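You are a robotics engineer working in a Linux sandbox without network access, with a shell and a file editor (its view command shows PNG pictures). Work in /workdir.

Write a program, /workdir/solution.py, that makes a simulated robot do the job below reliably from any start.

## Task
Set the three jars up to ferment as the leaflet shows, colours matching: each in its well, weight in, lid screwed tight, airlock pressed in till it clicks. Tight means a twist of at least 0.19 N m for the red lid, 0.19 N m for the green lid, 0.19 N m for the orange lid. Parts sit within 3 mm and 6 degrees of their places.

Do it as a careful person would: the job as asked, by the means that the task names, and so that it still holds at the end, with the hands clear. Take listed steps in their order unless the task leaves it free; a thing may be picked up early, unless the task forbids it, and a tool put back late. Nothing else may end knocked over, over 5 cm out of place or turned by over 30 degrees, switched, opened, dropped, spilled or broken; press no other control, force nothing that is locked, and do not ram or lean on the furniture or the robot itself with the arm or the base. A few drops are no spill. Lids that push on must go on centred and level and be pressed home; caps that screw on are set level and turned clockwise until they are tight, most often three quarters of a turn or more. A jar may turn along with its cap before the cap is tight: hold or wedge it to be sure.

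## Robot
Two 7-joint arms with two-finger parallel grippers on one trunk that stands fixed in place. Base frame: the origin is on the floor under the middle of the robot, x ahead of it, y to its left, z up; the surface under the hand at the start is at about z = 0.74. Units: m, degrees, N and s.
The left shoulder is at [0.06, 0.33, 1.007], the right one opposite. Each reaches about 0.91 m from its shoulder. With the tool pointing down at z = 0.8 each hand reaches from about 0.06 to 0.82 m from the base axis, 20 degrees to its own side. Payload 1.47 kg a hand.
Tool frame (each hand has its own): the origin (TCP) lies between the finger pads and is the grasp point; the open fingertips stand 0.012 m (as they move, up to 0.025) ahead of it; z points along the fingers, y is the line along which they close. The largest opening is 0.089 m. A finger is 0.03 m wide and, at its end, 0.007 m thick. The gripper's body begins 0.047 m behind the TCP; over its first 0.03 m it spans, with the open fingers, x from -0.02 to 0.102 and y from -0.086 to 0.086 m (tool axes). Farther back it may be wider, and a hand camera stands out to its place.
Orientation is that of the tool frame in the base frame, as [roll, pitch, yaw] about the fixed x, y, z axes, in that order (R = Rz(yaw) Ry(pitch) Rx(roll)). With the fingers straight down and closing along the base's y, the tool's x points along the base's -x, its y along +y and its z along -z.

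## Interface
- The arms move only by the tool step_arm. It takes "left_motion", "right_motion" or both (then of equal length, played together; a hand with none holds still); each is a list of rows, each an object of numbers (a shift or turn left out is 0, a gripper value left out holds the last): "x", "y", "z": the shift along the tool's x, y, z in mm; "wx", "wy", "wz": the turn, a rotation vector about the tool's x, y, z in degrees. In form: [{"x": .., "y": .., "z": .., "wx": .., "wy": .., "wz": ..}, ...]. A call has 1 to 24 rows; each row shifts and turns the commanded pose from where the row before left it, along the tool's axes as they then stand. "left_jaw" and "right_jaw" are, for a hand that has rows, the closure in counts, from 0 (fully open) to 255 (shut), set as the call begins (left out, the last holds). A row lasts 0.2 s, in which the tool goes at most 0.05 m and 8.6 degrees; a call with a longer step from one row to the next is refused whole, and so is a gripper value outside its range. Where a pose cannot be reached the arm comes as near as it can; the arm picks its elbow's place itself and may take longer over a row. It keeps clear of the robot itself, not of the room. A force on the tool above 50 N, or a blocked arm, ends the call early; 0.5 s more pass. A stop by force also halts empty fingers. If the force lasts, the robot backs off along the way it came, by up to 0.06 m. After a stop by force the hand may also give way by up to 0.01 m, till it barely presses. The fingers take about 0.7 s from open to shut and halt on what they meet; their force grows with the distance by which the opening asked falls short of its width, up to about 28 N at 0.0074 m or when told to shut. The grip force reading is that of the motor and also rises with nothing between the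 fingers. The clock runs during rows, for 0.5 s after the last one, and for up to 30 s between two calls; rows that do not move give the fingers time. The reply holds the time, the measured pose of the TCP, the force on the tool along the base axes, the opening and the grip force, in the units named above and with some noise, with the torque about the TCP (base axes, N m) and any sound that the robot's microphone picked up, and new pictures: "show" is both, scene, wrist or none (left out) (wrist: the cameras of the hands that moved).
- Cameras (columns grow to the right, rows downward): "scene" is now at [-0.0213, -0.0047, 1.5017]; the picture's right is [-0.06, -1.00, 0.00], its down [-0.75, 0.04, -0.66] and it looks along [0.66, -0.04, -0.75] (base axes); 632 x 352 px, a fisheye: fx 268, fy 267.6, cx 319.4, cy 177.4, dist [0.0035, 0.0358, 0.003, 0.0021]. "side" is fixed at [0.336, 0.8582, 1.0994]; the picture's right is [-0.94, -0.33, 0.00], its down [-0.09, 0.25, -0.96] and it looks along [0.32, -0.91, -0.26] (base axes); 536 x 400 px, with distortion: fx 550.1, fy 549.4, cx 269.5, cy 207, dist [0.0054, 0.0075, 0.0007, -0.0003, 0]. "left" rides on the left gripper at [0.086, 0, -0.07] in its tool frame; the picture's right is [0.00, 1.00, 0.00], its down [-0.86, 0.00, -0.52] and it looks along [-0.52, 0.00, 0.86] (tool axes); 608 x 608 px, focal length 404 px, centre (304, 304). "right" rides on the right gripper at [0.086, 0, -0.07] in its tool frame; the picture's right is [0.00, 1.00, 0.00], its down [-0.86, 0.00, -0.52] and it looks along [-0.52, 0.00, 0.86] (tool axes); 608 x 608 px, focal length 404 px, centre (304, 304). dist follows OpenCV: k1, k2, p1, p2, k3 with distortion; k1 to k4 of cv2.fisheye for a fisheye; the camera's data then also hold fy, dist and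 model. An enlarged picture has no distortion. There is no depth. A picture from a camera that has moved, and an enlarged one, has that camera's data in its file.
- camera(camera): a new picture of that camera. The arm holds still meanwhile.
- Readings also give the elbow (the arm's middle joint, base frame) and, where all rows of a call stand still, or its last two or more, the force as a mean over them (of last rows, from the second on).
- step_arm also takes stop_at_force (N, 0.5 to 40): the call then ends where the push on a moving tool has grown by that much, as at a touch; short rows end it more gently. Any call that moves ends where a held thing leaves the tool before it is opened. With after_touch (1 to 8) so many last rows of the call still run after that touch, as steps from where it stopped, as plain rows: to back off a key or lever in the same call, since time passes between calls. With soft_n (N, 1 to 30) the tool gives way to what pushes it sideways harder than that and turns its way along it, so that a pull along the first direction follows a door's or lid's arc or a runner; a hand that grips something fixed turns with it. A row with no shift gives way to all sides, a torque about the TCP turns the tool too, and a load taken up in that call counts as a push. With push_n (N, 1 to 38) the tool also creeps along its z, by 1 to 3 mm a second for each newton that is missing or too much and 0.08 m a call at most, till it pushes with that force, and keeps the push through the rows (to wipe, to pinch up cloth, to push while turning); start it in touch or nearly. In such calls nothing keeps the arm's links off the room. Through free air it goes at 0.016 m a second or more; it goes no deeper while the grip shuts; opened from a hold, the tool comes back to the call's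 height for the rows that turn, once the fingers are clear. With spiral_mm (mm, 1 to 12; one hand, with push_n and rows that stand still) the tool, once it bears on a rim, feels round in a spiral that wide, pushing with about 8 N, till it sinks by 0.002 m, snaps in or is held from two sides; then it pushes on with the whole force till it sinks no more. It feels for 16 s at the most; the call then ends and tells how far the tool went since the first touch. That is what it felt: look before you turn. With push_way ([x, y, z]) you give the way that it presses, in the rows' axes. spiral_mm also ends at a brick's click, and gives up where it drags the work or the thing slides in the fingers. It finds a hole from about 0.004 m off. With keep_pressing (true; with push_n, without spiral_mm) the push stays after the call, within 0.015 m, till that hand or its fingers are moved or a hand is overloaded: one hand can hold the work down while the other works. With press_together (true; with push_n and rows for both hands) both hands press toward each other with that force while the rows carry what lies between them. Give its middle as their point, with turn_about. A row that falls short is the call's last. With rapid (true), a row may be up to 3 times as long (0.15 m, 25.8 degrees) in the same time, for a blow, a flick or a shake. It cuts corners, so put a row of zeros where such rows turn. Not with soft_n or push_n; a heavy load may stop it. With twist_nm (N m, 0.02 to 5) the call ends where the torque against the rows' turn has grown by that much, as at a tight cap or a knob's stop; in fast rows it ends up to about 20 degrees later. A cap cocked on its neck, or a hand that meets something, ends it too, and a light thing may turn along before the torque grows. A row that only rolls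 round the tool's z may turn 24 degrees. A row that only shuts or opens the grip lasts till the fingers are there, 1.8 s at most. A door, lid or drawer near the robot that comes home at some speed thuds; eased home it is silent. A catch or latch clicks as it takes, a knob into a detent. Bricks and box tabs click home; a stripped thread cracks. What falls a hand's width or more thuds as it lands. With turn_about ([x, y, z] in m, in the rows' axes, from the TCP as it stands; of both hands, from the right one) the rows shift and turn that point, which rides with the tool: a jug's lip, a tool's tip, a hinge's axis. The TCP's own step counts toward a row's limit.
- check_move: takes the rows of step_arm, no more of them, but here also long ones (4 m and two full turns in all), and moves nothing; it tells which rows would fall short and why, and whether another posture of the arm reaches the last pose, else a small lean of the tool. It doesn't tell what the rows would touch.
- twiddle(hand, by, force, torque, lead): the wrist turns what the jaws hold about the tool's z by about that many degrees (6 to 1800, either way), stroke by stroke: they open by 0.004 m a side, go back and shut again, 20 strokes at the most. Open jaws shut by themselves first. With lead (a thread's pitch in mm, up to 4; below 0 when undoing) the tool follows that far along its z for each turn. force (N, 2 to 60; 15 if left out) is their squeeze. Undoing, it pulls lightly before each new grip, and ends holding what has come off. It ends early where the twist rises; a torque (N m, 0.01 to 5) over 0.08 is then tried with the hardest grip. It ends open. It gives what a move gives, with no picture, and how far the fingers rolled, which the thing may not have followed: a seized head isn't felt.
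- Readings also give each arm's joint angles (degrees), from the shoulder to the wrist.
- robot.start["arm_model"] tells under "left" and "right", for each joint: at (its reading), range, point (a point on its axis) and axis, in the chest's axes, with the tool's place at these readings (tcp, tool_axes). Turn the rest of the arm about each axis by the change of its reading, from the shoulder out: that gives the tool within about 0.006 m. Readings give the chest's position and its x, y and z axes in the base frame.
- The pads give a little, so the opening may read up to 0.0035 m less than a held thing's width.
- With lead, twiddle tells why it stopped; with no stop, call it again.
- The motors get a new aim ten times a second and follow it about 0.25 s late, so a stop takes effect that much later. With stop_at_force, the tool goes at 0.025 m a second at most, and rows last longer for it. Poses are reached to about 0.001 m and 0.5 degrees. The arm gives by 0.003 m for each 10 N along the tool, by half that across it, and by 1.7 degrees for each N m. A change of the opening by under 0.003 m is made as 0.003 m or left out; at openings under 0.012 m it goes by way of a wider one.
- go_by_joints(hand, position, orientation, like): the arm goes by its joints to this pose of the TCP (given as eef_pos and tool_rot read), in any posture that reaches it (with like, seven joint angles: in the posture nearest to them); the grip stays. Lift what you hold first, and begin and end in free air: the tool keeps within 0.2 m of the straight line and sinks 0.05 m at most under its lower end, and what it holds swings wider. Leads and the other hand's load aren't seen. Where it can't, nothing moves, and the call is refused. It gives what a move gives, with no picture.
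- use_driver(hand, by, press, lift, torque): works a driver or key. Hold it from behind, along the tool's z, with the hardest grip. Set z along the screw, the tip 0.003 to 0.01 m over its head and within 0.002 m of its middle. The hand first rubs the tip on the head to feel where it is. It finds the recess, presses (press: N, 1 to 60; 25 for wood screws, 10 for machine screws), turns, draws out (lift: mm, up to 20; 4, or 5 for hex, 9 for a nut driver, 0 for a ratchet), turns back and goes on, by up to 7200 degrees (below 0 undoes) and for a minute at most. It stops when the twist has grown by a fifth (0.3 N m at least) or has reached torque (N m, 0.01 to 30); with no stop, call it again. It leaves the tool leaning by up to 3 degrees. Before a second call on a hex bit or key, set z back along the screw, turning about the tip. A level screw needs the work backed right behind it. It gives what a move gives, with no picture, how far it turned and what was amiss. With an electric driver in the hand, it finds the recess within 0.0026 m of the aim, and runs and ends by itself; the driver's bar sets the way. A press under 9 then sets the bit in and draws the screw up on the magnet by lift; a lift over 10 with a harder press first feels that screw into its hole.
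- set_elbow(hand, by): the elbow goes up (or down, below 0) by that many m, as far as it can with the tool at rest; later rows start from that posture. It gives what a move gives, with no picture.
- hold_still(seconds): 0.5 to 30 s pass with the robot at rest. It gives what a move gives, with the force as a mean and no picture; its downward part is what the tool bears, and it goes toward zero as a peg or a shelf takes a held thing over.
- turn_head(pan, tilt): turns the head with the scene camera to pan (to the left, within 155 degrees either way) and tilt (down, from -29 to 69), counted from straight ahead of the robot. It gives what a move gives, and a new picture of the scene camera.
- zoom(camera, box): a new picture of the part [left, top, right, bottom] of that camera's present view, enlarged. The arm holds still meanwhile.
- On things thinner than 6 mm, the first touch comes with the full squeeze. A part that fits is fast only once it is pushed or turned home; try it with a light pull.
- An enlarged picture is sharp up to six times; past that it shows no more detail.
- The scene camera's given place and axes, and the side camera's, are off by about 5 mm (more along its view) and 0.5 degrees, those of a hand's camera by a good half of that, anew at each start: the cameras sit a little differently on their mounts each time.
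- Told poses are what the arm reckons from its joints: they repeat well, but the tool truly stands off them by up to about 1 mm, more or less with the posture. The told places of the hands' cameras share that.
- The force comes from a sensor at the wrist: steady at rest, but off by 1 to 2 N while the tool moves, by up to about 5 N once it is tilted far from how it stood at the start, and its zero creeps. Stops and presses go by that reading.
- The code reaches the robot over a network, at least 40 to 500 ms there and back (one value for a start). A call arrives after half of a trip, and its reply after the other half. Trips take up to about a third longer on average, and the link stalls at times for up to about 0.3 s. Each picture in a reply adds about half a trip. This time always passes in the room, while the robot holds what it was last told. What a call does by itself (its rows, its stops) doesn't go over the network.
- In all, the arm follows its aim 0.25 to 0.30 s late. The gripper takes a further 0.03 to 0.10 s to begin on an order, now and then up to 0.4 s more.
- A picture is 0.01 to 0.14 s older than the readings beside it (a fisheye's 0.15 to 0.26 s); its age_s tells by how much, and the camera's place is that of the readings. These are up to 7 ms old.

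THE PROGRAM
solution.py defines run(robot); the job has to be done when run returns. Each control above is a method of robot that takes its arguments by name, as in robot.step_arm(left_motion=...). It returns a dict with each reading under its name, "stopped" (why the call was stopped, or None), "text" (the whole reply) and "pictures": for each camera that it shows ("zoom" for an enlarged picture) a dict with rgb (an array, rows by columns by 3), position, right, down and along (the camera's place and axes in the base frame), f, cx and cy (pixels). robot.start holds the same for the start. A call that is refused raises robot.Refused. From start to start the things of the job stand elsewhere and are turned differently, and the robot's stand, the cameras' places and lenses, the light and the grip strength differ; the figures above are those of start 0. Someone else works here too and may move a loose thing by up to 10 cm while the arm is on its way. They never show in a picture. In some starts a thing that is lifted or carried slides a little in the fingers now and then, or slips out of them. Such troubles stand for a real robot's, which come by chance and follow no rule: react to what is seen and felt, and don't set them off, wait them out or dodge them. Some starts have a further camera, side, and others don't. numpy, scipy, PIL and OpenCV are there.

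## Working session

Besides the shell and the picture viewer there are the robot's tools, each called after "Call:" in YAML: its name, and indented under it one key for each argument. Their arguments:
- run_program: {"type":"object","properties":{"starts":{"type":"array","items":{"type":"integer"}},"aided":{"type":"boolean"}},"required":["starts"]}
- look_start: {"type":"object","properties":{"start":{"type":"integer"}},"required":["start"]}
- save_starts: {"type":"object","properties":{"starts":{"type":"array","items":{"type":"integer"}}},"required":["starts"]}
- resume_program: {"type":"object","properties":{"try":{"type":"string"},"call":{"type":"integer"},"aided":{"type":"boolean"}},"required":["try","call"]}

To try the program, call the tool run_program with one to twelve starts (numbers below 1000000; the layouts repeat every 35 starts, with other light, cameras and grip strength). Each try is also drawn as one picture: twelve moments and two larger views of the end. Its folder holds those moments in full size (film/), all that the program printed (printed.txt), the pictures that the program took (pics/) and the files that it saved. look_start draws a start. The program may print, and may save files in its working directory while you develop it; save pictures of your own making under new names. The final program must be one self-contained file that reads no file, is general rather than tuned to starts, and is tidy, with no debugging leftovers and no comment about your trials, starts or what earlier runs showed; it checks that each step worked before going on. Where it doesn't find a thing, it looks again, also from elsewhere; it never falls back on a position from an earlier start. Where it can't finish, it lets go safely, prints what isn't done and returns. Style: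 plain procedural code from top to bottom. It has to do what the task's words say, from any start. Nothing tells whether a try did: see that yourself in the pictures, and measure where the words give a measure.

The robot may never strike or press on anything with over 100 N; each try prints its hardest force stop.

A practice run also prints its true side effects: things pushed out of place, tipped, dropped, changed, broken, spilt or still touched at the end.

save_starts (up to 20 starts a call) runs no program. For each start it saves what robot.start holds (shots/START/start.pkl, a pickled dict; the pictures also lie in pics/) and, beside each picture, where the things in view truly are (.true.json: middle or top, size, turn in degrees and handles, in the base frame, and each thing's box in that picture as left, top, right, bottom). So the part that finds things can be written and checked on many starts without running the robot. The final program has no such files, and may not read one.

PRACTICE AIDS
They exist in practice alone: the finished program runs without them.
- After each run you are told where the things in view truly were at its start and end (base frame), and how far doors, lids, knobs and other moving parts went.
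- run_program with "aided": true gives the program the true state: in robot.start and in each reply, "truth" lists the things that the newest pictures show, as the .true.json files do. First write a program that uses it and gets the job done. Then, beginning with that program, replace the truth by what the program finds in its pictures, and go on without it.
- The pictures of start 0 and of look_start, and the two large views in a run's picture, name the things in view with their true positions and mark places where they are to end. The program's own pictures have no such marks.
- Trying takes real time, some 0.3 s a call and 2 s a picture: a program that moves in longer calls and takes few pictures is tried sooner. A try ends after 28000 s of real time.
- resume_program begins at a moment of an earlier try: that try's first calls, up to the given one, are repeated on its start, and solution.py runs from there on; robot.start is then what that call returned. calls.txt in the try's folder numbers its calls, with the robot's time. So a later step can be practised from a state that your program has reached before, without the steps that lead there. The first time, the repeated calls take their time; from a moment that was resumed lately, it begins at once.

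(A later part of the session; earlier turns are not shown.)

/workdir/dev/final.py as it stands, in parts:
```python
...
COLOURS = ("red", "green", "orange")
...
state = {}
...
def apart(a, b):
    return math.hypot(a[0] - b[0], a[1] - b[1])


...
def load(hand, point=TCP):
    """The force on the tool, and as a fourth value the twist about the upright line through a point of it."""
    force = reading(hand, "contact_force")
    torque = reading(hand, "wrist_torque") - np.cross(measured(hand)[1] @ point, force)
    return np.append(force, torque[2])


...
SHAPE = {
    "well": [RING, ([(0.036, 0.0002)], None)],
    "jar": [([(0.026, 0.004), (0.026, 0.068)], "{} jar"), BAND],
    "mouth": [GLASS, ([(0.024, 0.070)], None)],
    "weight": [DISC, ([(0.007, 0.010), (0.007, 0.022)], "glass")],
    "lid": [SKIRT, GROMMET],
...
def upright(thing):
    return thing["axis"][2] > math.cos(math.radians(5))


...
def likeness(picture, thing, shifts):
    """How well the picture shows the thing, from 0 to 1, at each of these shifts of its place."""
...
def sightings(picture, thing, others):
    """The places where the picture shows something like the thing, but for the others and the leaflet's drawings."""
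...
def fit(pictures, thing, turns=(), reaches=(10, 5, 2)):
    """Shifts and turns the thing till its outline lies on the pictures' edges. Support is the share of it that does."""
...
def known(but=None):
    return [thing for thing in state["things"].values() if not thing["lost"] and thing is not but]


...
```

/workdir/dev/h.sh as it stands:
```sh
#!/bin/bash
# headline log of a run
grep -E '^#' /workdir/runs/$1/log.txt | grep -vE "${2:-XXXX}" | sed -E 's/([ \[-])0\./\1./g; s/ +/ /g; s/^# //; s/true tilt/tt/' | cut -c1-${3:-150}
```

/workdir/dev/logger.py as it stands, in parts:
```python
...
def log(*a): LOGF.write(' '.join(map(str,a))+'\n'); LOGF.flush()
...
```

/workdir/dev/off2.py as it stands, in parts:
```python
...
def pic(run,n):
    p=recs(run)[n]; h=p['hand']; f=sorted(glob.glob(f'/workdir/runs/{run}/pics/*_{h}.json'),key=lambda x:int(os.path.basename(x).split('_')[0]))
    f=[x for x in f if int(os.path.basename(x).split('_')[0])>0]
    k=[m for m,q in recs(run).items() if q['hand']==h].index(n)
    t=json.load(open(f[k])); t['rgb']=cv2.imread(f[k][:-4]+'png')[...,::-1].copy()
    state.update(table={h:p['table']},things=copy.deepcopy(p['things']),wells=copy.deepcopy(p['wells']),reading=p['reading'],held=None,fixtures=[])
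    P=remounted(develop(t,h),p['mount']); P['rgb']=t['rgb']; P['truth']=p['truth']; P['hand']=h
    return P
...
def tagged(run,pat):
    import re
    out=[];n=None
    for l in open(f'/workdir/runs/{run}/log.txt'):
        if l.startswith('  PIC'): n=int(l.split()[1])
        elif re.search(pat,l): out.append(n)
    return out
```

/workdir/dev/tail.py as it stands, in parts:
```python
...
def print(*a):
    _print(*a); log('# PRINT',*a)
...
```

Call:
run_program:
  starts: [29]
  aided: true

```text
start 29: the program ran to its end; ended at 1095 s after 671 calls; force stops 0; side effects: none; picture: runs/047_start29/film.png
truly, at the start (base frame, m): jar board middle [0.685, -0.05, 0.754], turned -90.0 degrees; beet jar middle [0.831, 0.158, 0.794], turned -62.0 degrees; glass weight middle [0.457, 0.218, 0.751], turned -104.0 degrees; bean jar middle [0.796, 0.376, 0.794], turned -108.0 degrees; glass weight middle [0.599, 0.245, 0.751], turned -82.0 degrees; carrot jar middle [0.687, 0.196, 0.794], turned -110.0 degrees; glass weight middle [0.578, 0.059, 0.751], turned -84.0 degrees; red lid middle [0.531, -0.456, 0.75], turned -60.0 degrees; red airlock middle [0.761, -0.367, 0.793], turned -91.0 degrees; green lid middle [0.526, -0.254, 0.75], turned -112.0 degrees; green airlock middle [0.76, -0.437, 0.793], turned -91.0 degrees; orange lid middle [0.652, -0.278, 0.75], turned -78.0 degrees; orange airlock middle [0.762, -0.297, 0.793], turned -91.0 degrees; airlock stand middle [0.761, -0.367, 0.754], turned -91.0 degrees; leaflet middle [0.912, -0.302, 0.873], turned -88.0 degrees
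truly, at the end (base frame, m): jar board middle [0.687, -0.049, 0.754], turned -90.0 degrees; beet jar middle [0.687, 0.057, 0.802], turned -75.0 degrees; glass weight middle [0.687, -0.05, 0.829], turned -161.0 degrees; bean jar middle [0.688, -0.049, 0.802], turned -158.0 degrees; glass weight middle [0.686, 0.056, 0.829], turned -94.0 degrees; carrot jar middle [0.687, -0.155, 0.802], turned -147.0 degrees; glass weight middle [0.687, -0.156, 0.829], turned -117.0 degrees; red lid middle [0.687, 0.057, 0.854], turned -56.0 degrees; red airlock middle [0.687, 0.057, 0.89], turned -1.0 degrees; green lid middle [0.688, -0.049, 0.854], turned -169.0 degrees; green airlock middle [0.688, -0.049, 0.89], turned -165.0 degrees; orange lid middle [0.687, -0.155, 0.854], turned -42.0 degrees; orange airlock middle [0.687, -0.155, 0.89], turned -42.0 degrees
The green airlock: the fingers met something.
The orange airlock: the fingers met something.
The orange airlock: the fingers did not close on it.
The orange airlock: the fingers did not close on it.
All three jars are set up.
calls 671 t 1095.2 real 1243 cpu 66
```

```bash
cd /workdir/dev; ./h.sh 047_start29 | head -22; echo ...; ./h.sh 047_start29 | sed -n '/airlock_is_home False red/,$p'
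```

```text
survey red well [.686 .0644 .768 ] tilt .0 sc .78 sup .00 
survey green well [ .6864 -.0405 .768 ] tilt .0 sc .74 sup .00 
survey orange well [ .6875 -.1453 .768 ] tilt .0 sc .56 sup .00 
survey orange lid [ .655 -.2691 .74 ] tilt .0 sc .75 sup .00 err [3. 8.9 . ] tt 0 z .74 
survey green lid [ .5282 -.2455 .74 ] tilt .0 sc .88 sup .00 err [2.2 8.5 . ] tt 0 z .74 
survey red lid [ .5342 -.4481 .74 ] tilt .0 sc .82 sup .00 err [3.2 7.9 . ] tt 0 z .74 
survey orange airlock [.737 .1135 .754 ] tilt 88.0 sc .40 sup .00 err [-32.2 451.4 -37.6] tt 0 z .752 
survey green airlock [ .7636 -.428 .752 ] tilt .0 sc .68 sup .00 err [3.6 9. .5] tt 0 z .752 
survey red airlock [ .7638 -.3578 .752 ] tilt .0 sc .67 sup .00 err [2.8 9.2 .5] tt 0 z .752 
survey orange weight [.5788 .0686 .74 ] tilt .0 sc .89 sup .00 err [.8 9.6 . ] tt 0 z .74 
survey green weight [.4576 .2275 .74 ] tilt .0 sc .90 sup .00 err [.6 9.5 . ] tt 0 z .74 
survey red weight [.5995 .2546 .74 ] tilt .0 sc .86 sup .00 err [.5 9.6 . ] tt 0 z .74 
survey orange jar [.6883 .2059 .74 ] tilt .0 sc .70 sup .00 err [1.3 9.9 . ] tt 0 z .74 
survey green jar [.7978 .3873 .74 ] tilt .0 sc .79 sup .00 err [ 1.8 11.3 . ] tt 0 z .74 
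survey red jar [.832 .1691 .74 ] tilt .0 sc .69 sup .00 err [ 1. 11.1 . ] tt 0 z .74 
mount right [ 1. -.5 -2.8 -.7 .9 .3] shift [-.0024 -.0101 . ] [array([.6839, .0544, .768 ]), array([ .684 , -.0506, .768 ]), array([ .684 , -.1556, .7
stand red airlock [ .7607 -.368 .752 ] tilt .0 sc .60 sup .00 err [-.3 -1. .5] tt 0 z .752
stand green airlock [ .7599 -.437 .752 ] tilt .0 sc .66 sup .00 err [-.1 . .5] tt 0 z .752
stand orange airlock [.7346 .1035 .754 ] tilt 88.0 sc .40 sup .00 err [-34.6 441.3 -37.6] tt 0 z .752
mount left [ 1.4 -3.1 3.6 -1. -5.2 5. ] shift [-.001 -.0112 . ] [array([.6859, .0532, .768 ]), array([ .6853, -.0518, .768 ]), array([ .6848, -.1567, 
LOOK jar_is_set False orange
locate left True orange jar [.7486 .2677 .74 ] tilt .0 sc .79 sup .49 err [ 1.6 -2.3 . ] tt 0 z .74
...
LOOK airlock_is_home False red
locate right True red airlock [ .7602 -.3674 .752 ] tilt .0 sc .79 sup 1.00 err [-.8 -.4 .5] tt 0 z .752
grip red airlock right off -57 lean 20 cost 6 direct
picked red airlock [ .7604 -.3679 .752 ] tilt .0 sc .79 sup 1.00 err [-.6 -.9 -.5] tt 1 z .752
inspect [-25.8 -.1 67.8] lean 20.1 best .64 err [-1.9 -1.1 -.8] tt 1 z .789
inspect [-20.7 .2 70.7] lean 14.8 best .79 err [-3.2 -2. -2. ] tt 8 z .877
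press 11.0 clicks 0 [-2.2 -1.1 12.7] 7 z .9354
inspect [-21. .3 70.6] lean 14.8 best .77 err [-3. -1.5 -1.9] tt 5 z .869
press 11.0 clicks 0 [-2. -1.1 11.6] 7 z .9357
press 22.0 clicks 0 [-.6 -.5 23.1] 15 z .9204
LOOK airlock_is_home False red airlock [.685 .0553 .848 ] tilt .0 sc .79 sup 1.00 err [-2. -.7 -1.5] tt 0 z .849
press 42.0 clicks 1 [-2. -1.1 25.4] 15 z .9569
LOOK airlock_is_home True red airlock [.685 .0553 .848 ] tilt .0 sc .79 sup 1.00 err [-2. -.7 -.5] tt 0 z .848
LOOK airlock_is_home False green
study green airlock [ .9295 -.4195 .7851] tilt 88.0 sc .35 sup .29 err [ 250.6 -115.7 30.5] tt 88 z .735 [-.9842 -.1735 .0349]
locate right True green airlock [ .9295 -.4195 .7851] tilt 88.0 sc .35 sup .29 err [ 250.6 -115.7 30.5] tt 88 z .735
PRINT The green airlock: the fingers met something.
RECOVER
LOOK airlock_is_home False green
locate right False green airlock [ .9295 -.4195 .7851] tilt 88.0 sc .35 sup .29 err [ 250.6 -115.7 30.5] tt 88 z .735
study green airlock [ .6627 -.2793 .754 ] tilt 88.0 sc .63 sup .74 err [-1.9 -. -.5] tt 88 z .735 [-.6424 -.7656 .0349]
locate right True green airlock [ .6627 -.2793 .754 ] tilt 88.0 sc .63 sup .74 err [-1.9 -. -.5] tt 88 z .735
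grip green airlock right off -131 lean -30 cost 26 direct
picked green airlock [ .6621 -.2794 .754 ] tilt 88.0 sc .63 sup .74 err [-1.6 -.2 -.5] tt 89 z .735
inspect [-39.1 .1 44.3] lean 57.9 best .72 err [-1.5 -1.1 -.6] tt 89 z .791
inspect [-38.9 .2 48.3] lean 57.9 best .90 err [ 1.1 -. -.9] tt 2 z .885
press 11.0 clicks 1 [-2.4 -1.2 12. ] 6 z .9215
inspect [-38.8 .1 48.1] lean 57.9 best .91 err [ .8 .7 -. ] tt 2 z .868
press 11.0 clicks 1 [-1. -.5 5. ] 8 z .9074
press 22.0 clicks 1 [-1.9 -.6 22.8] 12 z .9061
LOOK airlock_is_home False green airlock [ .6866 -.0496 .848 ] tilt .0 sc .63 sup .74 err [-1.4 -.6 -1.5] tt 0 z .849
press 42.0 clicks 2 [-2.1 -1.1 26. ] 13 z .9552
LOOK airlock_is_home True green airlock [ .6866 -.0496 .848 ] tilt .0 sc .63 sup .74 err [-.4 -.6 -.5] tt 0 z .848
LOOK airlock_is_home False orange
locate left False orange airlock [.736 .1023 .754 ] tilt 88.0 sc .40 sup .00 err [-28.2 392.2 -37.6] tt 0 z .752
study orange airlock [ .7822 -.4615 .7573] tilt 71.1 sc .46 sup .46 err [ 64.2 -217.1 -22.3] tt 0 z .752 [ .9398 -.111 .3232]
locate right True orange airlock [ .7822 -.4615 .7573] tilt 71.1 sc .46 sup .46 err [ 64.2 -217.1 -22.3] tt 0 z .752
PRINT The orange airlock: the fingers met something.
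RECOVER
LOOK airlock_is_home False orange
study orange airlock [ .7852 -.4593 .7606] tilt 70.5 sc .46 sup .44 err [ 67. -215.8 -18.6] tt 0 z .752 [ .9332 -.1336 .3337]
locate right True orange airlock [ .7852 -.4593 .7606] tilt 70.5 sc .46 sup .44 err [ 67. -215.8 -18.6] tt 0 z .752
grip orange airlock right off 2 lean 30 cost 436 RELAY
PRINT The orange airlock: the fingers did not close on it.
RECOVER
LOOK airlock_is_home False orange
study orange airlock [ .7827 -.4635 .7739] tilt 75.1 sc .49 sup .39 err [ 65.7 -218.5 -8.5] tt 0 z .752 [ .962 -.0945 .2563]
locate right True orange airlock [ .7827 -.4635 .7739] tilt 75.1 sc .49 sup .39 err [ 65.7 -218.5 -8.5] tt 0 z .752
grip orange airlock right off 5 lean 20 cost 236 RELAY
PRINT The orange airlock: the fingers did not close on it.
RECOVER
LOOK airlock_is_home False orange
locate right False orange airlock [ .7827 -.4635 .7739] tilt 75.1 sc .49 sup .39 err [ 65.7 -218.5 -8.5] tt 0 z .752
locate right False orange airlock [ .9311 -.5875 .754 ] tilt 88.0 sc .36 sup .39 err [ 166.9 -297.7 -37.6] tt 0 z .752
locate right True orange airlock [ .7559 -.2489 .752 ] tilt .0 sc .72 sup .99 err [-1.1 .1 .5] tt 0 z .752
grip orange airlock right off -22 lean 20 cost 2 direct
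picked orange airlock [ .7566 -.2489 .752 ] tilt .0 sc .72 sup .99 err [ .6 .1 -.5] tt 1 z .752
inspect [-25.2 .2 65.4] lean 20.0 best .47 err [-.5 -.6 .2] tt 1 z .81
inspect [-25.3 .1 65.2] lean 20.0 best .54 err [-.3 -.3 .5] tt 0 z .878
press 22.0 clicks 2 [-1.5 .4 23.5] 12 z .9191
LOOK airlock_is_home False orange airlock [ .6858 -.155 .848 ] tilt .0 sc .72 sup .99 err [-1.2 -. -1.5] tt 0 z .849
press 42.0 clicks 3 [ .2 -.6 29.2] 14 z .9543
LOOK airlock_is_home True orange airlock [ .6858 -.155 .848 ] tilt .0 sc .72 sup .99 err [-1.2 -. -.5] tt 0 z .848
PRINT All three jars are set up.
```

```bash
cd /workdir/dev; python3 - <<'E'
from PIL import Image
a=Image.open('/workdir/runs/046_start29/pics/006_zoom.png').convert('RGB'); b=Image.open('/workdir/runs/046_start29/pics/019_right.png').convert('RGB'); c=Image.open('/workdir/runs/046_start29/pics/005_zoom.png').convert('RGB')
print(a.size,b.size)
M=Image.new('RGB',(a.width*2+b.width,max(a.height,b.height))); M.paste(c,(0,0)); M.paste(a,(a.width,0)); M.paste(b,(2*a.width,0)); M.thumbnail((1800,800)); M.save('s29.png')
E
cat off2.py | head -40
```

```text
(632, 632) (608, 608)
import sys,time,collections,pickle,os,json,glob,copy; sys.path.insert(0,'/workdir/dev')
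for f in ('p1_motion','p2_vision','p3_finding','p4_handling','p5_steps'): exec(open(f'/workdir/dev/{f}.py').read())
from data import sheet,JN
np.set_printoptions(precision=4,suppress=True,linewidth=200)
_C={}
def recs(run):
    if run not in _C: _C[run]={p['n']:p for p in pickle.load(open(f'/workdir/runs/{run}/pics.pkl','rb'))}
    return _C[run]
def pic(run,n):
    p=recs(run)[n]; h=p['hand']; f=sorted(glob.glob(f'/workdir/runs/{run}/pics/*_{h}.json'),key=lambda x:int(os.path.basename(x).split('_')[0]))
    f=[x for x in f if int(os.path.basename(x).split('_')[0])>0]
    k=[m for m,q in recs(run).items() if q['hand']==h].index(n)
    t=json.load(open(f[k])); t['rgb']=cv2.imread(f[k][:-4]+'png')[...,::-1].copy()
    state.update(table={h:p['table']},things=copy.deepcopy(p['things']),wells=copy.deepcopy(p['wells']),reading=p['reading'],held=None,fixtures=[])
    P=remounted(develop(t,h),p['mount']); P['rgb']=t['rgb']; P['truth']=p['truth']; P['hand']=h
    return P
def draw(P,things,gain=1.3,parts=None):
    im=cv2.convertScaleAbs(P['rgb'],alpha=gain)
    for t in things:
        for prof,_ in parts or SHAPE[t['kind']]:
            h=cv2.convexHull(np.round((project(P,surface(t,prof))-0.5)*16).astype(np.int32)); cv2.polylines(im,[h],True,(255,255,0),1,cv2.LINE_AA,4)
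    return im
def tru(P,kind,c,near=None):
    name={'jar':JN.get(c),'mouth':JN.get(c),'weight':'glass weight'}.get(kind) or f'{c} {kind}'
    L=[t for t in P['truth'] if t['name']==name]
    if near is not None: L.sort(key=lambda t:apart(t['centre'],near))
    return L and dict(new_thing(kind,c),foot=at(L[0]['centre'],L[0]['foot_top_z'][0]),tilt=L[0]['tilt'],centre=np.array(L[0]['centre']))
def tagged(run,pat):
    import re
    out=[];n=None
    for l in open(f'/workdir/runs/{run}/log.txt'):
        if l.startswith('  PIC'): n=int(l.split()[1])
        elif re.search(pat,l): out.append(n)
    return out
```

View /workdir/dev/s29.png

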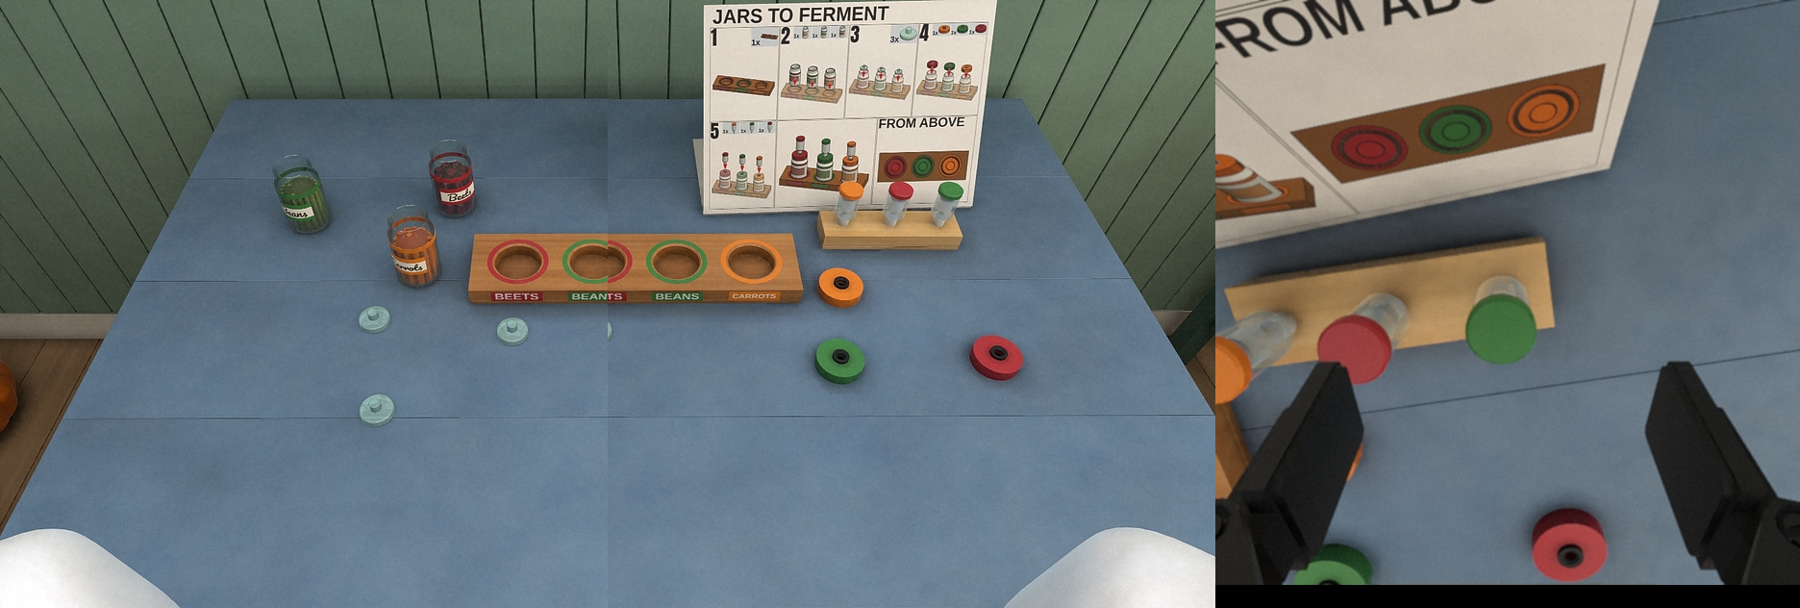

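```bash
cd /workdir/dev; cat > t52.py <<'E'
import re,glob,os,numpy as np,collections
R=collections.defaultdict(list)
for f in sorted(glob.glob('/workdir/runs/0*_start*/log.txt')):
    run=f.split('/')[-2]
    if int(run[:3])<20: continue
    for l in open(f):
        m=re.match(r'# (study|survey|stand|locate \w+ True) (\w+) (\w+) \[.*?\] tilt (\S+) sc (\S+) sup (\S+) err \[(.*?)\]',l)
        if m:
            e=np.linalg.norm(np.array(m[7].split(),float)[:2])
            R[m[1].split()[0],m[3],e<25].append((float(m[5]),float(m[6]),run,m[2],float(m[4])))
for k in sorted(R):
    v=R[k]; s=np.array([x[0] for x in v]); mx=np.array([max(x[:2]) for x in v])
    print(k,len(v),'score',np.percentile(s,[0,2,10,50,100]).round(2),'max',np.percentile(mx,[0,2,10,50,100]).round(2))
for k in sorted(R):
    if not k[2]: print(k,[(x[0],x[1],x[2][:3]+x[2][9:],x[3][0]) for x in R[k]][-14:])
for k in sorted(R):
    if k[2] and k[0]=='study': print('weak true',k,[(x[0],x[1],x[2][:3]+x[2][9:],x[4]) for x in R[k] if max(x[:2])<0.6])
E
python3 t52.py | cut -c1-520; grep -n "def find_stand" -A14 logger.py | head -30; grep -n "^def \|^for name\|^_" logger.py tail.py | cut -c1-150; cat data.py | head -40
```

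```text
('locate', 'airlock', np.False_) 5 score [0.35 0.36 0.39 0.46 0.49] max [0.35 0.36 0.39 0.46 0.51]
('locate', 'airlock', np.True_) 366 score [0.36 0.47 0.55 0.67 0.85] max [0.52 0.58 0.65 0.98 1.  ]
('locate', 'jar', np.True_) 326 score [0.52 0.54 0.66 0.74 0.82] max [0.52 0.55 0.68 0.75 0.82]
('locate', 'lid', np.False_) 2 score [0.57 0.57 0.57 0.57 0.57] max [0.57 0.57 0.57 0.57 0.57]
('locate', 'lid', np.True_) 331 score [0.38 0.54 0.7  0.87 0.93] max [0.56 0.64 0.84 0.88 1.  ]
('locate', 'weight', np.True_) 429 score [0.6  0.62 0.87 0.9  0.94] max [0.71 0.76 0.96 1.   1.  ]
('stand', 'airlock', np.False_) 6 score [0.4  0.41 0.44 0.49 0.55] max [0.4  0.41 0.44 0.49 0.55]
('stand', 'airlock', np.True_) 105 score [0.45 0.48 0.55 0.65 0.79] max [0.45 0.48 0.55 0.65 0.79]
('study', 'airlock', np.False_) 5 score [0.35 0.36 0.39 0.46 0.49] max [0.35 0.36 0.39 0.46 0.51]
('study', 'airlock', np.True_) 133 score [0.36 0.37 0.53 0.6  0.81] max [0.52 0.55 0.61 0.71 1.  ]
('study', 'jar', np.True_) 23 score [0.21 0.21 0.52 0.56 0.79] max [0.38 0.4  0.52 0.61 0.79]
('study', 'lid', np.False_) 2 score [0.57 0.57 0.57 0.57 0.57] max [0.57 0.57 0.57 0.57 0.57]
('study', 'lid', np.True_) 25 score [0.56 0.56 0.57 0.67 0.8 ] max [0.56 0.56 0.57 0.7  0.83]
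('study', 'weight', np.True_) 26 score [0.6  0.6  0.61 0.76 0.82] max [0.72 0.72 0.74 0.77 0.87]
('survey', 'airlock', np.False_) 14 score [0.   0.09 0.37 0.55 0.74] max [0.   0.09 0.37 0.55 0.74]
('survey', 'airlock', np.True_) 277 score [0.39 0.47 0.55 0.63 0.8 ] max [0.39 0.47 0.55 0.63 0.8 ]
('survey', 'jar', np.False_) 5 score [0.4  0.42 0.5  0.7  0.79] max [0.4  0.42 0.5  0.7  0.79]
('survey', 'jar', np.True_) 286 score [0.43 0.55 0.64 0.7  0.81] max [0.43 0.55 0.64 0.7  0.81]
('survey', 'lid', np.False_) 1 score [0.46 0.46 0.46 0.46 0.46] max [0.46 0.46 0.46 0.46 0.46]
('survey', 'lid', np.True_) 290 score [0.61 0.64 0.72 0.8  0.89] max [0.61 0.64 0.72 0.8  0.89]
('survey', 'weight', np.False_) 1 score [0.9 0.9 0.9 0.9 0.9] max [0.9 0.9 0.9 0.9 0.9]
('survey', 'weight', np.True_) 290 score [0.8  0.83 0.86 0.89 0.93] max [0.8  0.83 0.86 0.89 0.93]
('locate', 'airlock', np.False_) [(0.45, 0.51, '041183', 'o'), (0.35, 0.29, '04729', 'g'), (0.46, 0.46, '04729', 'o'), (0.46, 0.44, '04729', 'o'), (0.49, 0.39, '04729', 'o')]
('locate', 'lid', np.False_) [(0.57, 0.39, '02650', 'r'), (0.57, 0.37, '02650', 'r')]
('stand', 'airlock', np.False_) [(0.47, 0.0, '041185', 'o'), (0.55, 0.0, '041186', 'g'), (0.5, 0.0, '042190', 'o'), (0.49, 0.0, '044220', 'o'), (0.49, 0.0, '044222', 'g'), (0.4, 0.0, '04729', 'o')]
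('study', 'airlock', np.False_) [(0.45, 0.51, '041183', 'o'), (0.35, 0.29, '04729', 'g'), (0.46, 0.46, '04729', 'o'), (0.46, 0.44, '04729', 'o'), (0.49, 0.39, '04729', 'o')]
('study', 'lid', np.False_) [(0.57, 0.39, '02650', 'r'), (0.57, 0.37, '02650', 'r')]
('survey', 'airlock', np.False_) [(0.72, 0.0, '02138', 'g'), (0.74, 0.0, '02142', 'g'), (0.0, 0.0, '02612', 'g'), (0.38, 0.0, '02650', 'g'), (0.55, 0.0, '03181', 'g'), (0.48, 0.0, '034117', 'g'), (0.63, 0.0, '035114', 'o'), (0.66, 0.0, '035114', 'g'), (0.68, 0.0, '035114', 'r'), (0.55, 0.0, '041186', 'g'), (0.38, 0.0, '044215', 'r'), (0.55, 0.0, '044221', 'g'), (0.36, 0.0, '044222', 'g'), (0.4, 0.0, '04729', 'o')]
('survey', 'jar', np.False_) [(0.71, 0.0, '035141', 'o'), (0.79, 0.0, '035141', 'g'), (0.64, 0.0, '035141', 'r'), (0.4, 0.0, '042190', 'o'), (0.7, 0.0, '044215', 'r')]
('survey', 'lid', np.False_) [(0.46, 0.0, '042190', 'o')]
('survey', 'weight', np.False_) [(0.9, 0.0, '035141', 'r')]
weak true ('study', 'airlock', np.True_) [(0.37, 0.55, '02648', 88.0), (0.36, 0.59, '02648', 88.0), (0.37, 0.57, '02648', 88.0), (0.39, 0.58, '02648', 88.0), (0.36, 0.54, '02648', 88.0), (0.39, 0.52, '02677', 88.0), (0.58, 0.52, '02750', 88.0), (0.54, 0.59, '03174', 88.0), (0.5, 0.52, '03180', 88.0), (0.58, 0.52, '034105', 102.5), (0.53, 0.55, '03486', 88.0)]
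weak true ('study', 'jar', np.True_) [(0.21, 0.38, '02143', 0.0), (0.21, 0.42, '02143', 0.0), (0.52, 0.41, '02612', 96.3), (0.52, 0.37, '02612', 96.3), (0.56, 0.58, '02612', 90.5), (0.52, 0.42, '02612', 96.4), (0.52, 0.41, '02612', 96.2), (0.52, 0.39, '02712', 89.4), (0.54, 0.52, '02712', 89.9), (0.54, 0.36, '034110', 0.0)]
weak true ('study', 'lid', np.True_) [(0.58, 0.36, '02650', 180.0), (0.57, 0.36, '02650', 180.0), (0.56, 0.34, '02650', 180.0), (0.57, 0.39, '02650', 180.0), (0.58, 0.38, '02650', 180.0)]
weak true ('study', 'weight', np.True_) []
logger.py:7:def log(*a): LOGF.write(' '.join(map(str,a))+'\n'); LOGF.flush()
logger.py:23:def true(name,near=None):
logger.py:27:def logtruth(*names):
tail.py:5:def tstr(thing):
tail.py:13:def dstr(t):
tail.py:15:def hook(name,after=None,before=None):
tail.py:23:def keep(r,hand):
tail.py:33:_fit=fit; SUP=[]
tail.py:34:def fit(*a,**k):
tail.py:45:def _look(f):
tail.py:50:_print=print
tail.py:51:def print(*a):
tail.py:53:_run=run
tail.py:54:def run(robot):
import pickle,numpy as np,cv2
def load(run):
    P=pickle.load(open(f'/workdir/runs/{run}/pics.pkl','rb'))
    for p in P:
        p['pic']={k:(np.array(v,float) if isinstance(v,(list,tuple)) and k in('position','right','down','along') else v) for k,v in p['pic'].items()}
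    return P
def sheet(ims,cols,size,names=None,out='/workdir/dev/m.png'):
    T=[]
    for i,im in enumerate(ims):
        k=size/max(im.shape[:2]); im=cv2.resize(np.ascontiguousarray(im[...,::-1]),None,fx=k,fy=k,interpolation=cv2.INTER_AREA if k<1 else cv2.INTER_CUBIC)
        c=np.zeros((size,size,3),np.uint8); c[:im.shape[0],:im.shape[1]]=im[:size,:size]
        if names: cv2.putText(c,str(names[i]),(4,14),0,0.45,(0,255,255),1)
        T.append(c)
    while len(T)%cols: T.append(np.zeros((size,size,3),np.uint8))
    cv2.imwrite(out,np.vstack([np.hstack(T[i:i+cols]) for i in range(0,len(T),cols)]))
JN={'red':'beet jar','green':'bean jar','orange':'carrot jar'}
def tool(pic):
    y=pic['right']; z=0.8572*pic['along']-0.515*pic['down']; x=np.cross(y,z); R=np.stack([x,y,z],1)
    return pic['position']-R@np.array([0.086,0,-0.07]),R
RUNS=['009_start0','009_start3','009_start6','009_start9','010_start0','010_start6','010_start13','011_start0','011_start6','011_start16']
def tr(p,name,near=None):
    c=[t for t in p['truth'] if t['name']==name]
    if not c: return None
    if near is not None: c.sort(key=lambda t:np.hypot(*(np.array(t['centre'])-near)[:2]))
    return c[0]
```

```bash
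cd /workdir/dev; for r in 041_start185 041_start186 042_start190 044_start215 044_start220 044_start221 044_start222; do echo $r; ./h.sh $r | grep -E "^(survey|stand) \w+ (airlock)|^survey (orange lid|orange jar|red jar)" | grep -E "err \[ ?-?[0-9]{2,}\.|err \[ ?\S+ -?[0-9]{2,}\.[0-9]? " | grep -vE "err \[ ?-?1?[0-9]?\.[0-9]? -?1?[0-9]?\.[0-9]? "; done; cat tail.py | sed -n 1,62p | cut -c1-220
```

```text
041_start185
stand orange airlock [ .6254 -.2945 .754 ] tilt 88.0 sc .47 sup .00 err [-61.9 37.4 -37.6] tt 0 z .752
041_start186
survey green airlock [ .9037 -.5684 .754 ] tilt 88.0 sc .55 sup .00 err [102.9 -91.5 -37.6] tt 0 z .752 
stand green airlock [ .9067 -.5626 .754 ] tilt 88.0 sc .55 sup .00 err [106. -85.7 -37.6] tt 0 z .752
042_start190
survey orange lid [.7252 .1928 .77 ] tilt 90.0 sc .46 sup .00 err [178.2 460.8 20. ] tt 0 z .74 
survey orange jar [ .5648 -.2615 .763 ] tilt 36.0 sc .40 sup .00 err [-164.7 -417.2 12.7] tt 0 z .74 
stand orange airlock [ .5942 -.2239 .754 ] tilt 88.0 sc .50 sup .00 err [-178.6 73.2 -37.6] tt 0 z .752
044_start215
survey red airlock [.7006 .0209 .754 ] tilt 88.0 sc .38 sup .00 err [-48.2 397.7 -37.6] tt 0 z .752 
survey red jar [.8895 .2286 .74 ] tilt .0 sc .70 sup .00 err [23.5 10.6 . ] tt 0 z .74 
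044_start220
stand orange airlock [ .704 -.1595 .754 ] tilt 88.0 sc .49 sup .00 err [-24.8 100.6 -37.6] tt 0 z .752
044_start221
survey green airlock [ .9174 -.5575 .754 ] tilt 88.0 sc .55 sup .00 err [116.7 -80.5 -37.6] tt 0 z .752 
044_start222
survey green airlock [ .6616 -.0103 .754 ] tilt 88.0 sc .36 sup .00 err [-69.7 386.7 -37.6] tt 0 z .752 
stand green airlock [ .9268 -.38 .754 ] tilt 88.0 sc .49 sup .00 err [133.4 53. -37.6] tt 0 z .752


JN={'red':'beet jar','green':'bean jar','orange':'carrot jar'}
import copy, time
def tstr(thing):
    T=state['robot'].truth
    if not T: return ''
    k=thing['kind']; name={'jar':JN[thing['colour']],'mouth':JN[thing['colour']],'weight':'glass weight'}.get(k) or f"{thing['colour']} {k}"
    c=sorted([t for t in T if t['name']==name],key=lambda t:apart(t['centre'],thing['foot']))
    if not c: return 'TRUE unseen'
    H={'jar':0.108,'mouth':0.108,'weight':0.022,'lid':0.020,'airlock':0.083}[k]
    return f"err {np.round((thing['foot']+thing['axis']*H/2-c[0]['centre'])*1000,1)} true tilt {c[0]['tilt']} z {c[0]['foot_top_z'][0]}"
def dstr(t):
    return f"{t['colour']} {t['kind']} {np.round(t['foot'],4)} tilt {math.degrees(math.acos(min(1,t['axis'][2]))):.1f} sc {t.get('score',0):.2f} sup {t.get('support',0):.2f} "+(tstr(t) if t['kind']!='well' else '')
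def hook(name,after=None,before=None):
    f=globals()[name]
    def g(*a,**k):
        if before: before(*a,**k)
        r=f(*a,**k)
        if after: after(r,*a,**k)
        return r
    globals()[name]=g
def keep(r,hand):
    PICS.append(dict(n=state['robot'].n,fixtures=list(state['fixtures']),top=state['top'],hand=hand,mount=state['mount'][hand].copy(),table=state['table'][hand],truth=state['robot'].truth,things=copy.deepcopy(state['thin
    log('  PIC',state['robot'].n,hand)
hook('photograph',keep)
hook('survey',lambda r:[log('# survey',dstr(t),'LOST'*t['lost']) for t in [*state['wells'].values(),*state['things'].values()]])
hook('calibrate',lambda r,h:(log('# mount',h,np.round(state['mount'][h]*1000,1),'shift',state['head shift'],[w['foot'] for w in state['wells'].values()]),logtruth('board') if state['robot'].truth else 0))
hook('find_stand',lambda r:[log('# stand',dstr(state['things']['airlock',c])) for c in COLOURS])
hook('locate',lambda r,h,t:log('# locate',h,r,dstr(t)))
hook('study',lambda r,p,t:log('# study',dstr(r),r['axis']))
hook('pick',lambda r,t,g:log('# picked',dstr(t)),lambda t,g:log('# grip',t['colour'],t['kind'],g['hand'],'off %.0f lean %.0f cost %.0f'%(g['heading']-bearing(g['hand'],g['tcp']),g['lean'],g['cost']),'direct' if g['direct
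_fit=fit; SUP=[]
def fit(*a,**k):
    r=_fit(*a,**k); SUP.append(r['support']); return r
hook('inspect',lambda r,h,t:log('# inspect',np.round(r[0]*1000,1),'lean %.1f best %.2f'%(r[1],max(SUP)),tstr(as_held(h,t))),lambda h,t:SUP.clear())
hook('drag_clear',lambda r,t:log('# dragged',dstr(t)))
hook('put_down',lambda r,h,t:log('# put down',dstr(t)))
hook('recover',None,lambda:log('# RECOVER'))
hook('tighten',lambda r,*a:log('# tighten',r,np.round((np.array(TW[2::2])-TW[0])[:,3],2).tolist(),'F',np.round((TW[-1]-TW[0])[:3],1)),lambda *a:TW.clear())
TW=[]
hook('load',lambda r,*a:TW.append(r))
hook('press',lambda r,h,z,m,d:log('# press',m,'clicks',state['clicks'],np.round((TW[-1]-z)[:3],1),len(TW),'z %.4f'%place_of(h)[2]),lambda *a:TW.clear())
hook('refind',lambda r,p,t,*a:log('  refind',dstr(r)) if t['kind']!='well' else 0)
def _look(f):
    def g(t):
        r=f(t); log('# LOOK',f.__name__,r,dstr(t) if r or t.get('there') else t['colour']); return r
    return g
STEPS=tuple((k,c,_look(a),b,e) for k,c,a,b,e in STEPS)
_print=print
def print(*a):
    _print(*a); log('# PRINT',*a)
_run=run
def run(robot):
    t0=time.time()
    try: _run(Proxy(robot))
    except Exception as e:
        import traceback; _print('CRASH',repr(e)[:300],[(f.name,f.lineno) for f in traceback.extract_tb(e.__traceback__)][-6:])
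    finally:
        pickle.dump(PICS,open('pics.pkl','wb')); _print('calls',state['robot'].n,'t',state['reading']['t'],'real %.0f cpu %.0f'%(time.time()-t0,time.process_time()))
```

```bash
cd /workdir/dev; cat > t53.py <<'E'
# all airlock sightings in saved hand pictures, with the cap's own answer and the truth
exec(open('/workdir/dev/off2.py').read())
import multiprocessing as mp
def cap_answer(P,pose):
    keep=SHAPE['airlock']; SHAPE['airlock']=[keep[0]]+[(p,None) for p,_ in keep[1:]]
    try: return float(likeness(P,pose,np.zeros((1,3)))[0])
    finally: SHAPE['airlock']=keep
def one(job):
    run,n=job; out=[]
    try: P=pic(run,n)
    except Exception as e: return []
    for c in COLOURS:
        T=[t for t in P['truth'] if t['name']==f'{c} airlock']; th=state['things']['airlock',c]
        if th['placed']: continue
        for s in sightings(P,th,known(th)):
            ctr=s['foot']+s['axis']*0.0415; d=apart(ctr,T[0]['centre']) if T else 9
            ok=bool(T) and d<0.02 and (T[0]['tilt']<20)==upright(s)
            near=bool(T) and d<0.07
            out.append((run,n,c,bool(upright(s)),ok,near,s['score'],cap_answer(P,s),fit([P],s)['support'],ctr.round(3)))
    return out
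if __name__=='__main__':
    jobs=[]
    for d in sorted(glob.glob('/workdir/runs/0*_start*')):
        run=os.path.basename(d)
        if int(run[:3])<27 or not os.path.exists(d+'/pics.pkl') or not os.path.exists(d+'/log.txt'): continue
        if 'survey' not in open(d+'/log.txt').read(3000): continue
        ns=set(tagged(run,r'^# stand red'))|set(tagged(run,r'^# study \w+ airlock')[:4])
        if int(run[:3])>=44: ns|=set(tagged(run,r'^# locate \w+ \w+ \w+ (airlock|lid)'))
        jobs+=[(run,n) for n in sorted(n for n in ns if n)]
    print(len(jobs)); t0=time.time()
    with mp.Pool(2) as p: R=sum(p.map(one,jobs,4),[])
    pickle.dump(R,open('t53.pkl','wb')); print(len(R),time.time()-t0)
E
OMP_NUM_THREADS=1 timeout 560 python3 t53.py; python3 - <<'E'
import pickle,numpy as np
R=pickle.load(open('/workdir/dev/t53.pkl','rb'))
for up in (True,False):
  for name,f in (('real',lambda r:r[4]),('wrong pose',lambda r:r[5] and not r[4]),('ghost',lambda r:not r[5])):
    S=[r for r in R if r[3]==up and f(r)]
    if S: print('upright' if up else 'lying',name,len(S),*[(k,np.percentile([r[i] for r in S],[0,5,25,50,95,100]).round(2).tolist()) for k,i in (('score',6),('cap',7),('sup',8))])
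for r in sorted([r for r in R if not r[5]],key=lambda r:-r[6])[:25]: print(r[0],r[1],r[2],r[3],*np.round(r[6:9],2),r[9])
E
```

```text
186
646 92.90596795082092
upright real 247 ('score', [0.38, 0.46, 0.61, 0.67, 0.81, 0.96]) ('cap', [0.41, 0.63, 0.84, 0.9, 0.95, 0.96]) ('sup', [0.37, 0.57, 0.88, 0.98, 1.0, 1.0])
lying real 49 ('score', [0.44, 0.47, 0.55, 0.58, 0.66, 0.67]) ('cap', [0.48, 0.65, 0.75, 0.81, 0.88, 0.89]) ('sup', [0.28, 0.38, 0.46, 0.6, 0.76, 0.87])
lying wrong pose 140 ('score', [0.35, 0.35, 0.36, 0.37, 0.42, 0.51]) ('cap', [0.57, 0.61, 0.63, 0.65, 0.74, 0.93]) ('sup', [0.0, 0.0, 0.19, 0.22, 0.33, 0.4])
lying ghost 210 ('score', [0.35, 0.35, 0.37, 0.4, 0.5, 0.53]) ('cap', [0.41, 0.54, 0.64, 0.68, 0.82, 0.9]) ('sup', [0.0, 0.04, 0.23, 0.3, 0.56, 0.64])
031_start80 475 red False 0.53 0.76 0.29 [ 0.898 -0.239  0.755]
047_start29 470 orange False 0.52 0.84 0.28 [ 0.815 -0.474  0.755]
044_start220 376 red False 0.51 0.78 0.3 [ 0.898 -0.246  0.755]
044_start215 399 red False 0.51 0.78 0.24 [ 0.906 -0.26   0.755]
042_start190 38 orange False 0.5 0.9 0.44 [ 0.573 -0.26   0.755]
047_start29 15 green False 0.5 0.77 0.41 [ 0.895 -0.427  0.755]
047_start29 606 orange False 0.5 0.81 0.21 [ 0.818 -0.47   0.755]
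041_start183 587 orange False 0.5 0.81 0.49 [ 0.82  -0.437  0.755]
044_start215 15 green False 0.5 0.75 0.27 [ 0.897 -0.3    0.755]
027_start40 670 green False 0.5 0.78 0.32 [ 0.901 -0.309  0.755]
044_start225 426 green False 0.5 0.72 0.49 [ 0.84  -0.209  0.755]
047_start29 461 orange False 0.5 0.8 0.18 [ 0.815 -0.469  0.755]
044_start220 376 green False 0.5 0.74 0.42 [ 0.894 -0.291  0.755]
031_start80 475 green False 0.5 0.74 0.3 [ 0.893 -0.299  0.755]
047_start29 480 orange False 0.5 0.88 0.23 [ 0.785 -0.175  0.755]
034_start117 534 orange False 0.49 0.78 0.3 [ 0.801 -0.388  0.755]
044_start220 410 green False 0.49 0.78 0.4 [ 0.819 -0.267  0.755]
041_start180 15 green False 0.49 0.74 0.28 [ 0.894 -0.308  0.755]
044_start221 477 green False 0.49 0.75 0.33 [ 0.93  -0.449  0.755]
044_start222 18 green False 0.49 0.76 0.29 [ 0.885 -0.38   0.755]
044_start215 327 green False 0.49 0.87 0.42 [ 0.772 -0.482  0.755]
047_start29 612 orange False 0.49 0.78 0.2 [ 0.819 -0.465  0.755]
044_start219 553 green False 0.49 0.75 0.32 [ 0.928 -0.283  0.755]
047_start29 565 orange False 0.49 0.77 0.31 [ 0.82  -0.453  0.755]
044_start220 15 orange False 0.49 0.87 0.31 [ 0.683 -0.195  0.755]
```

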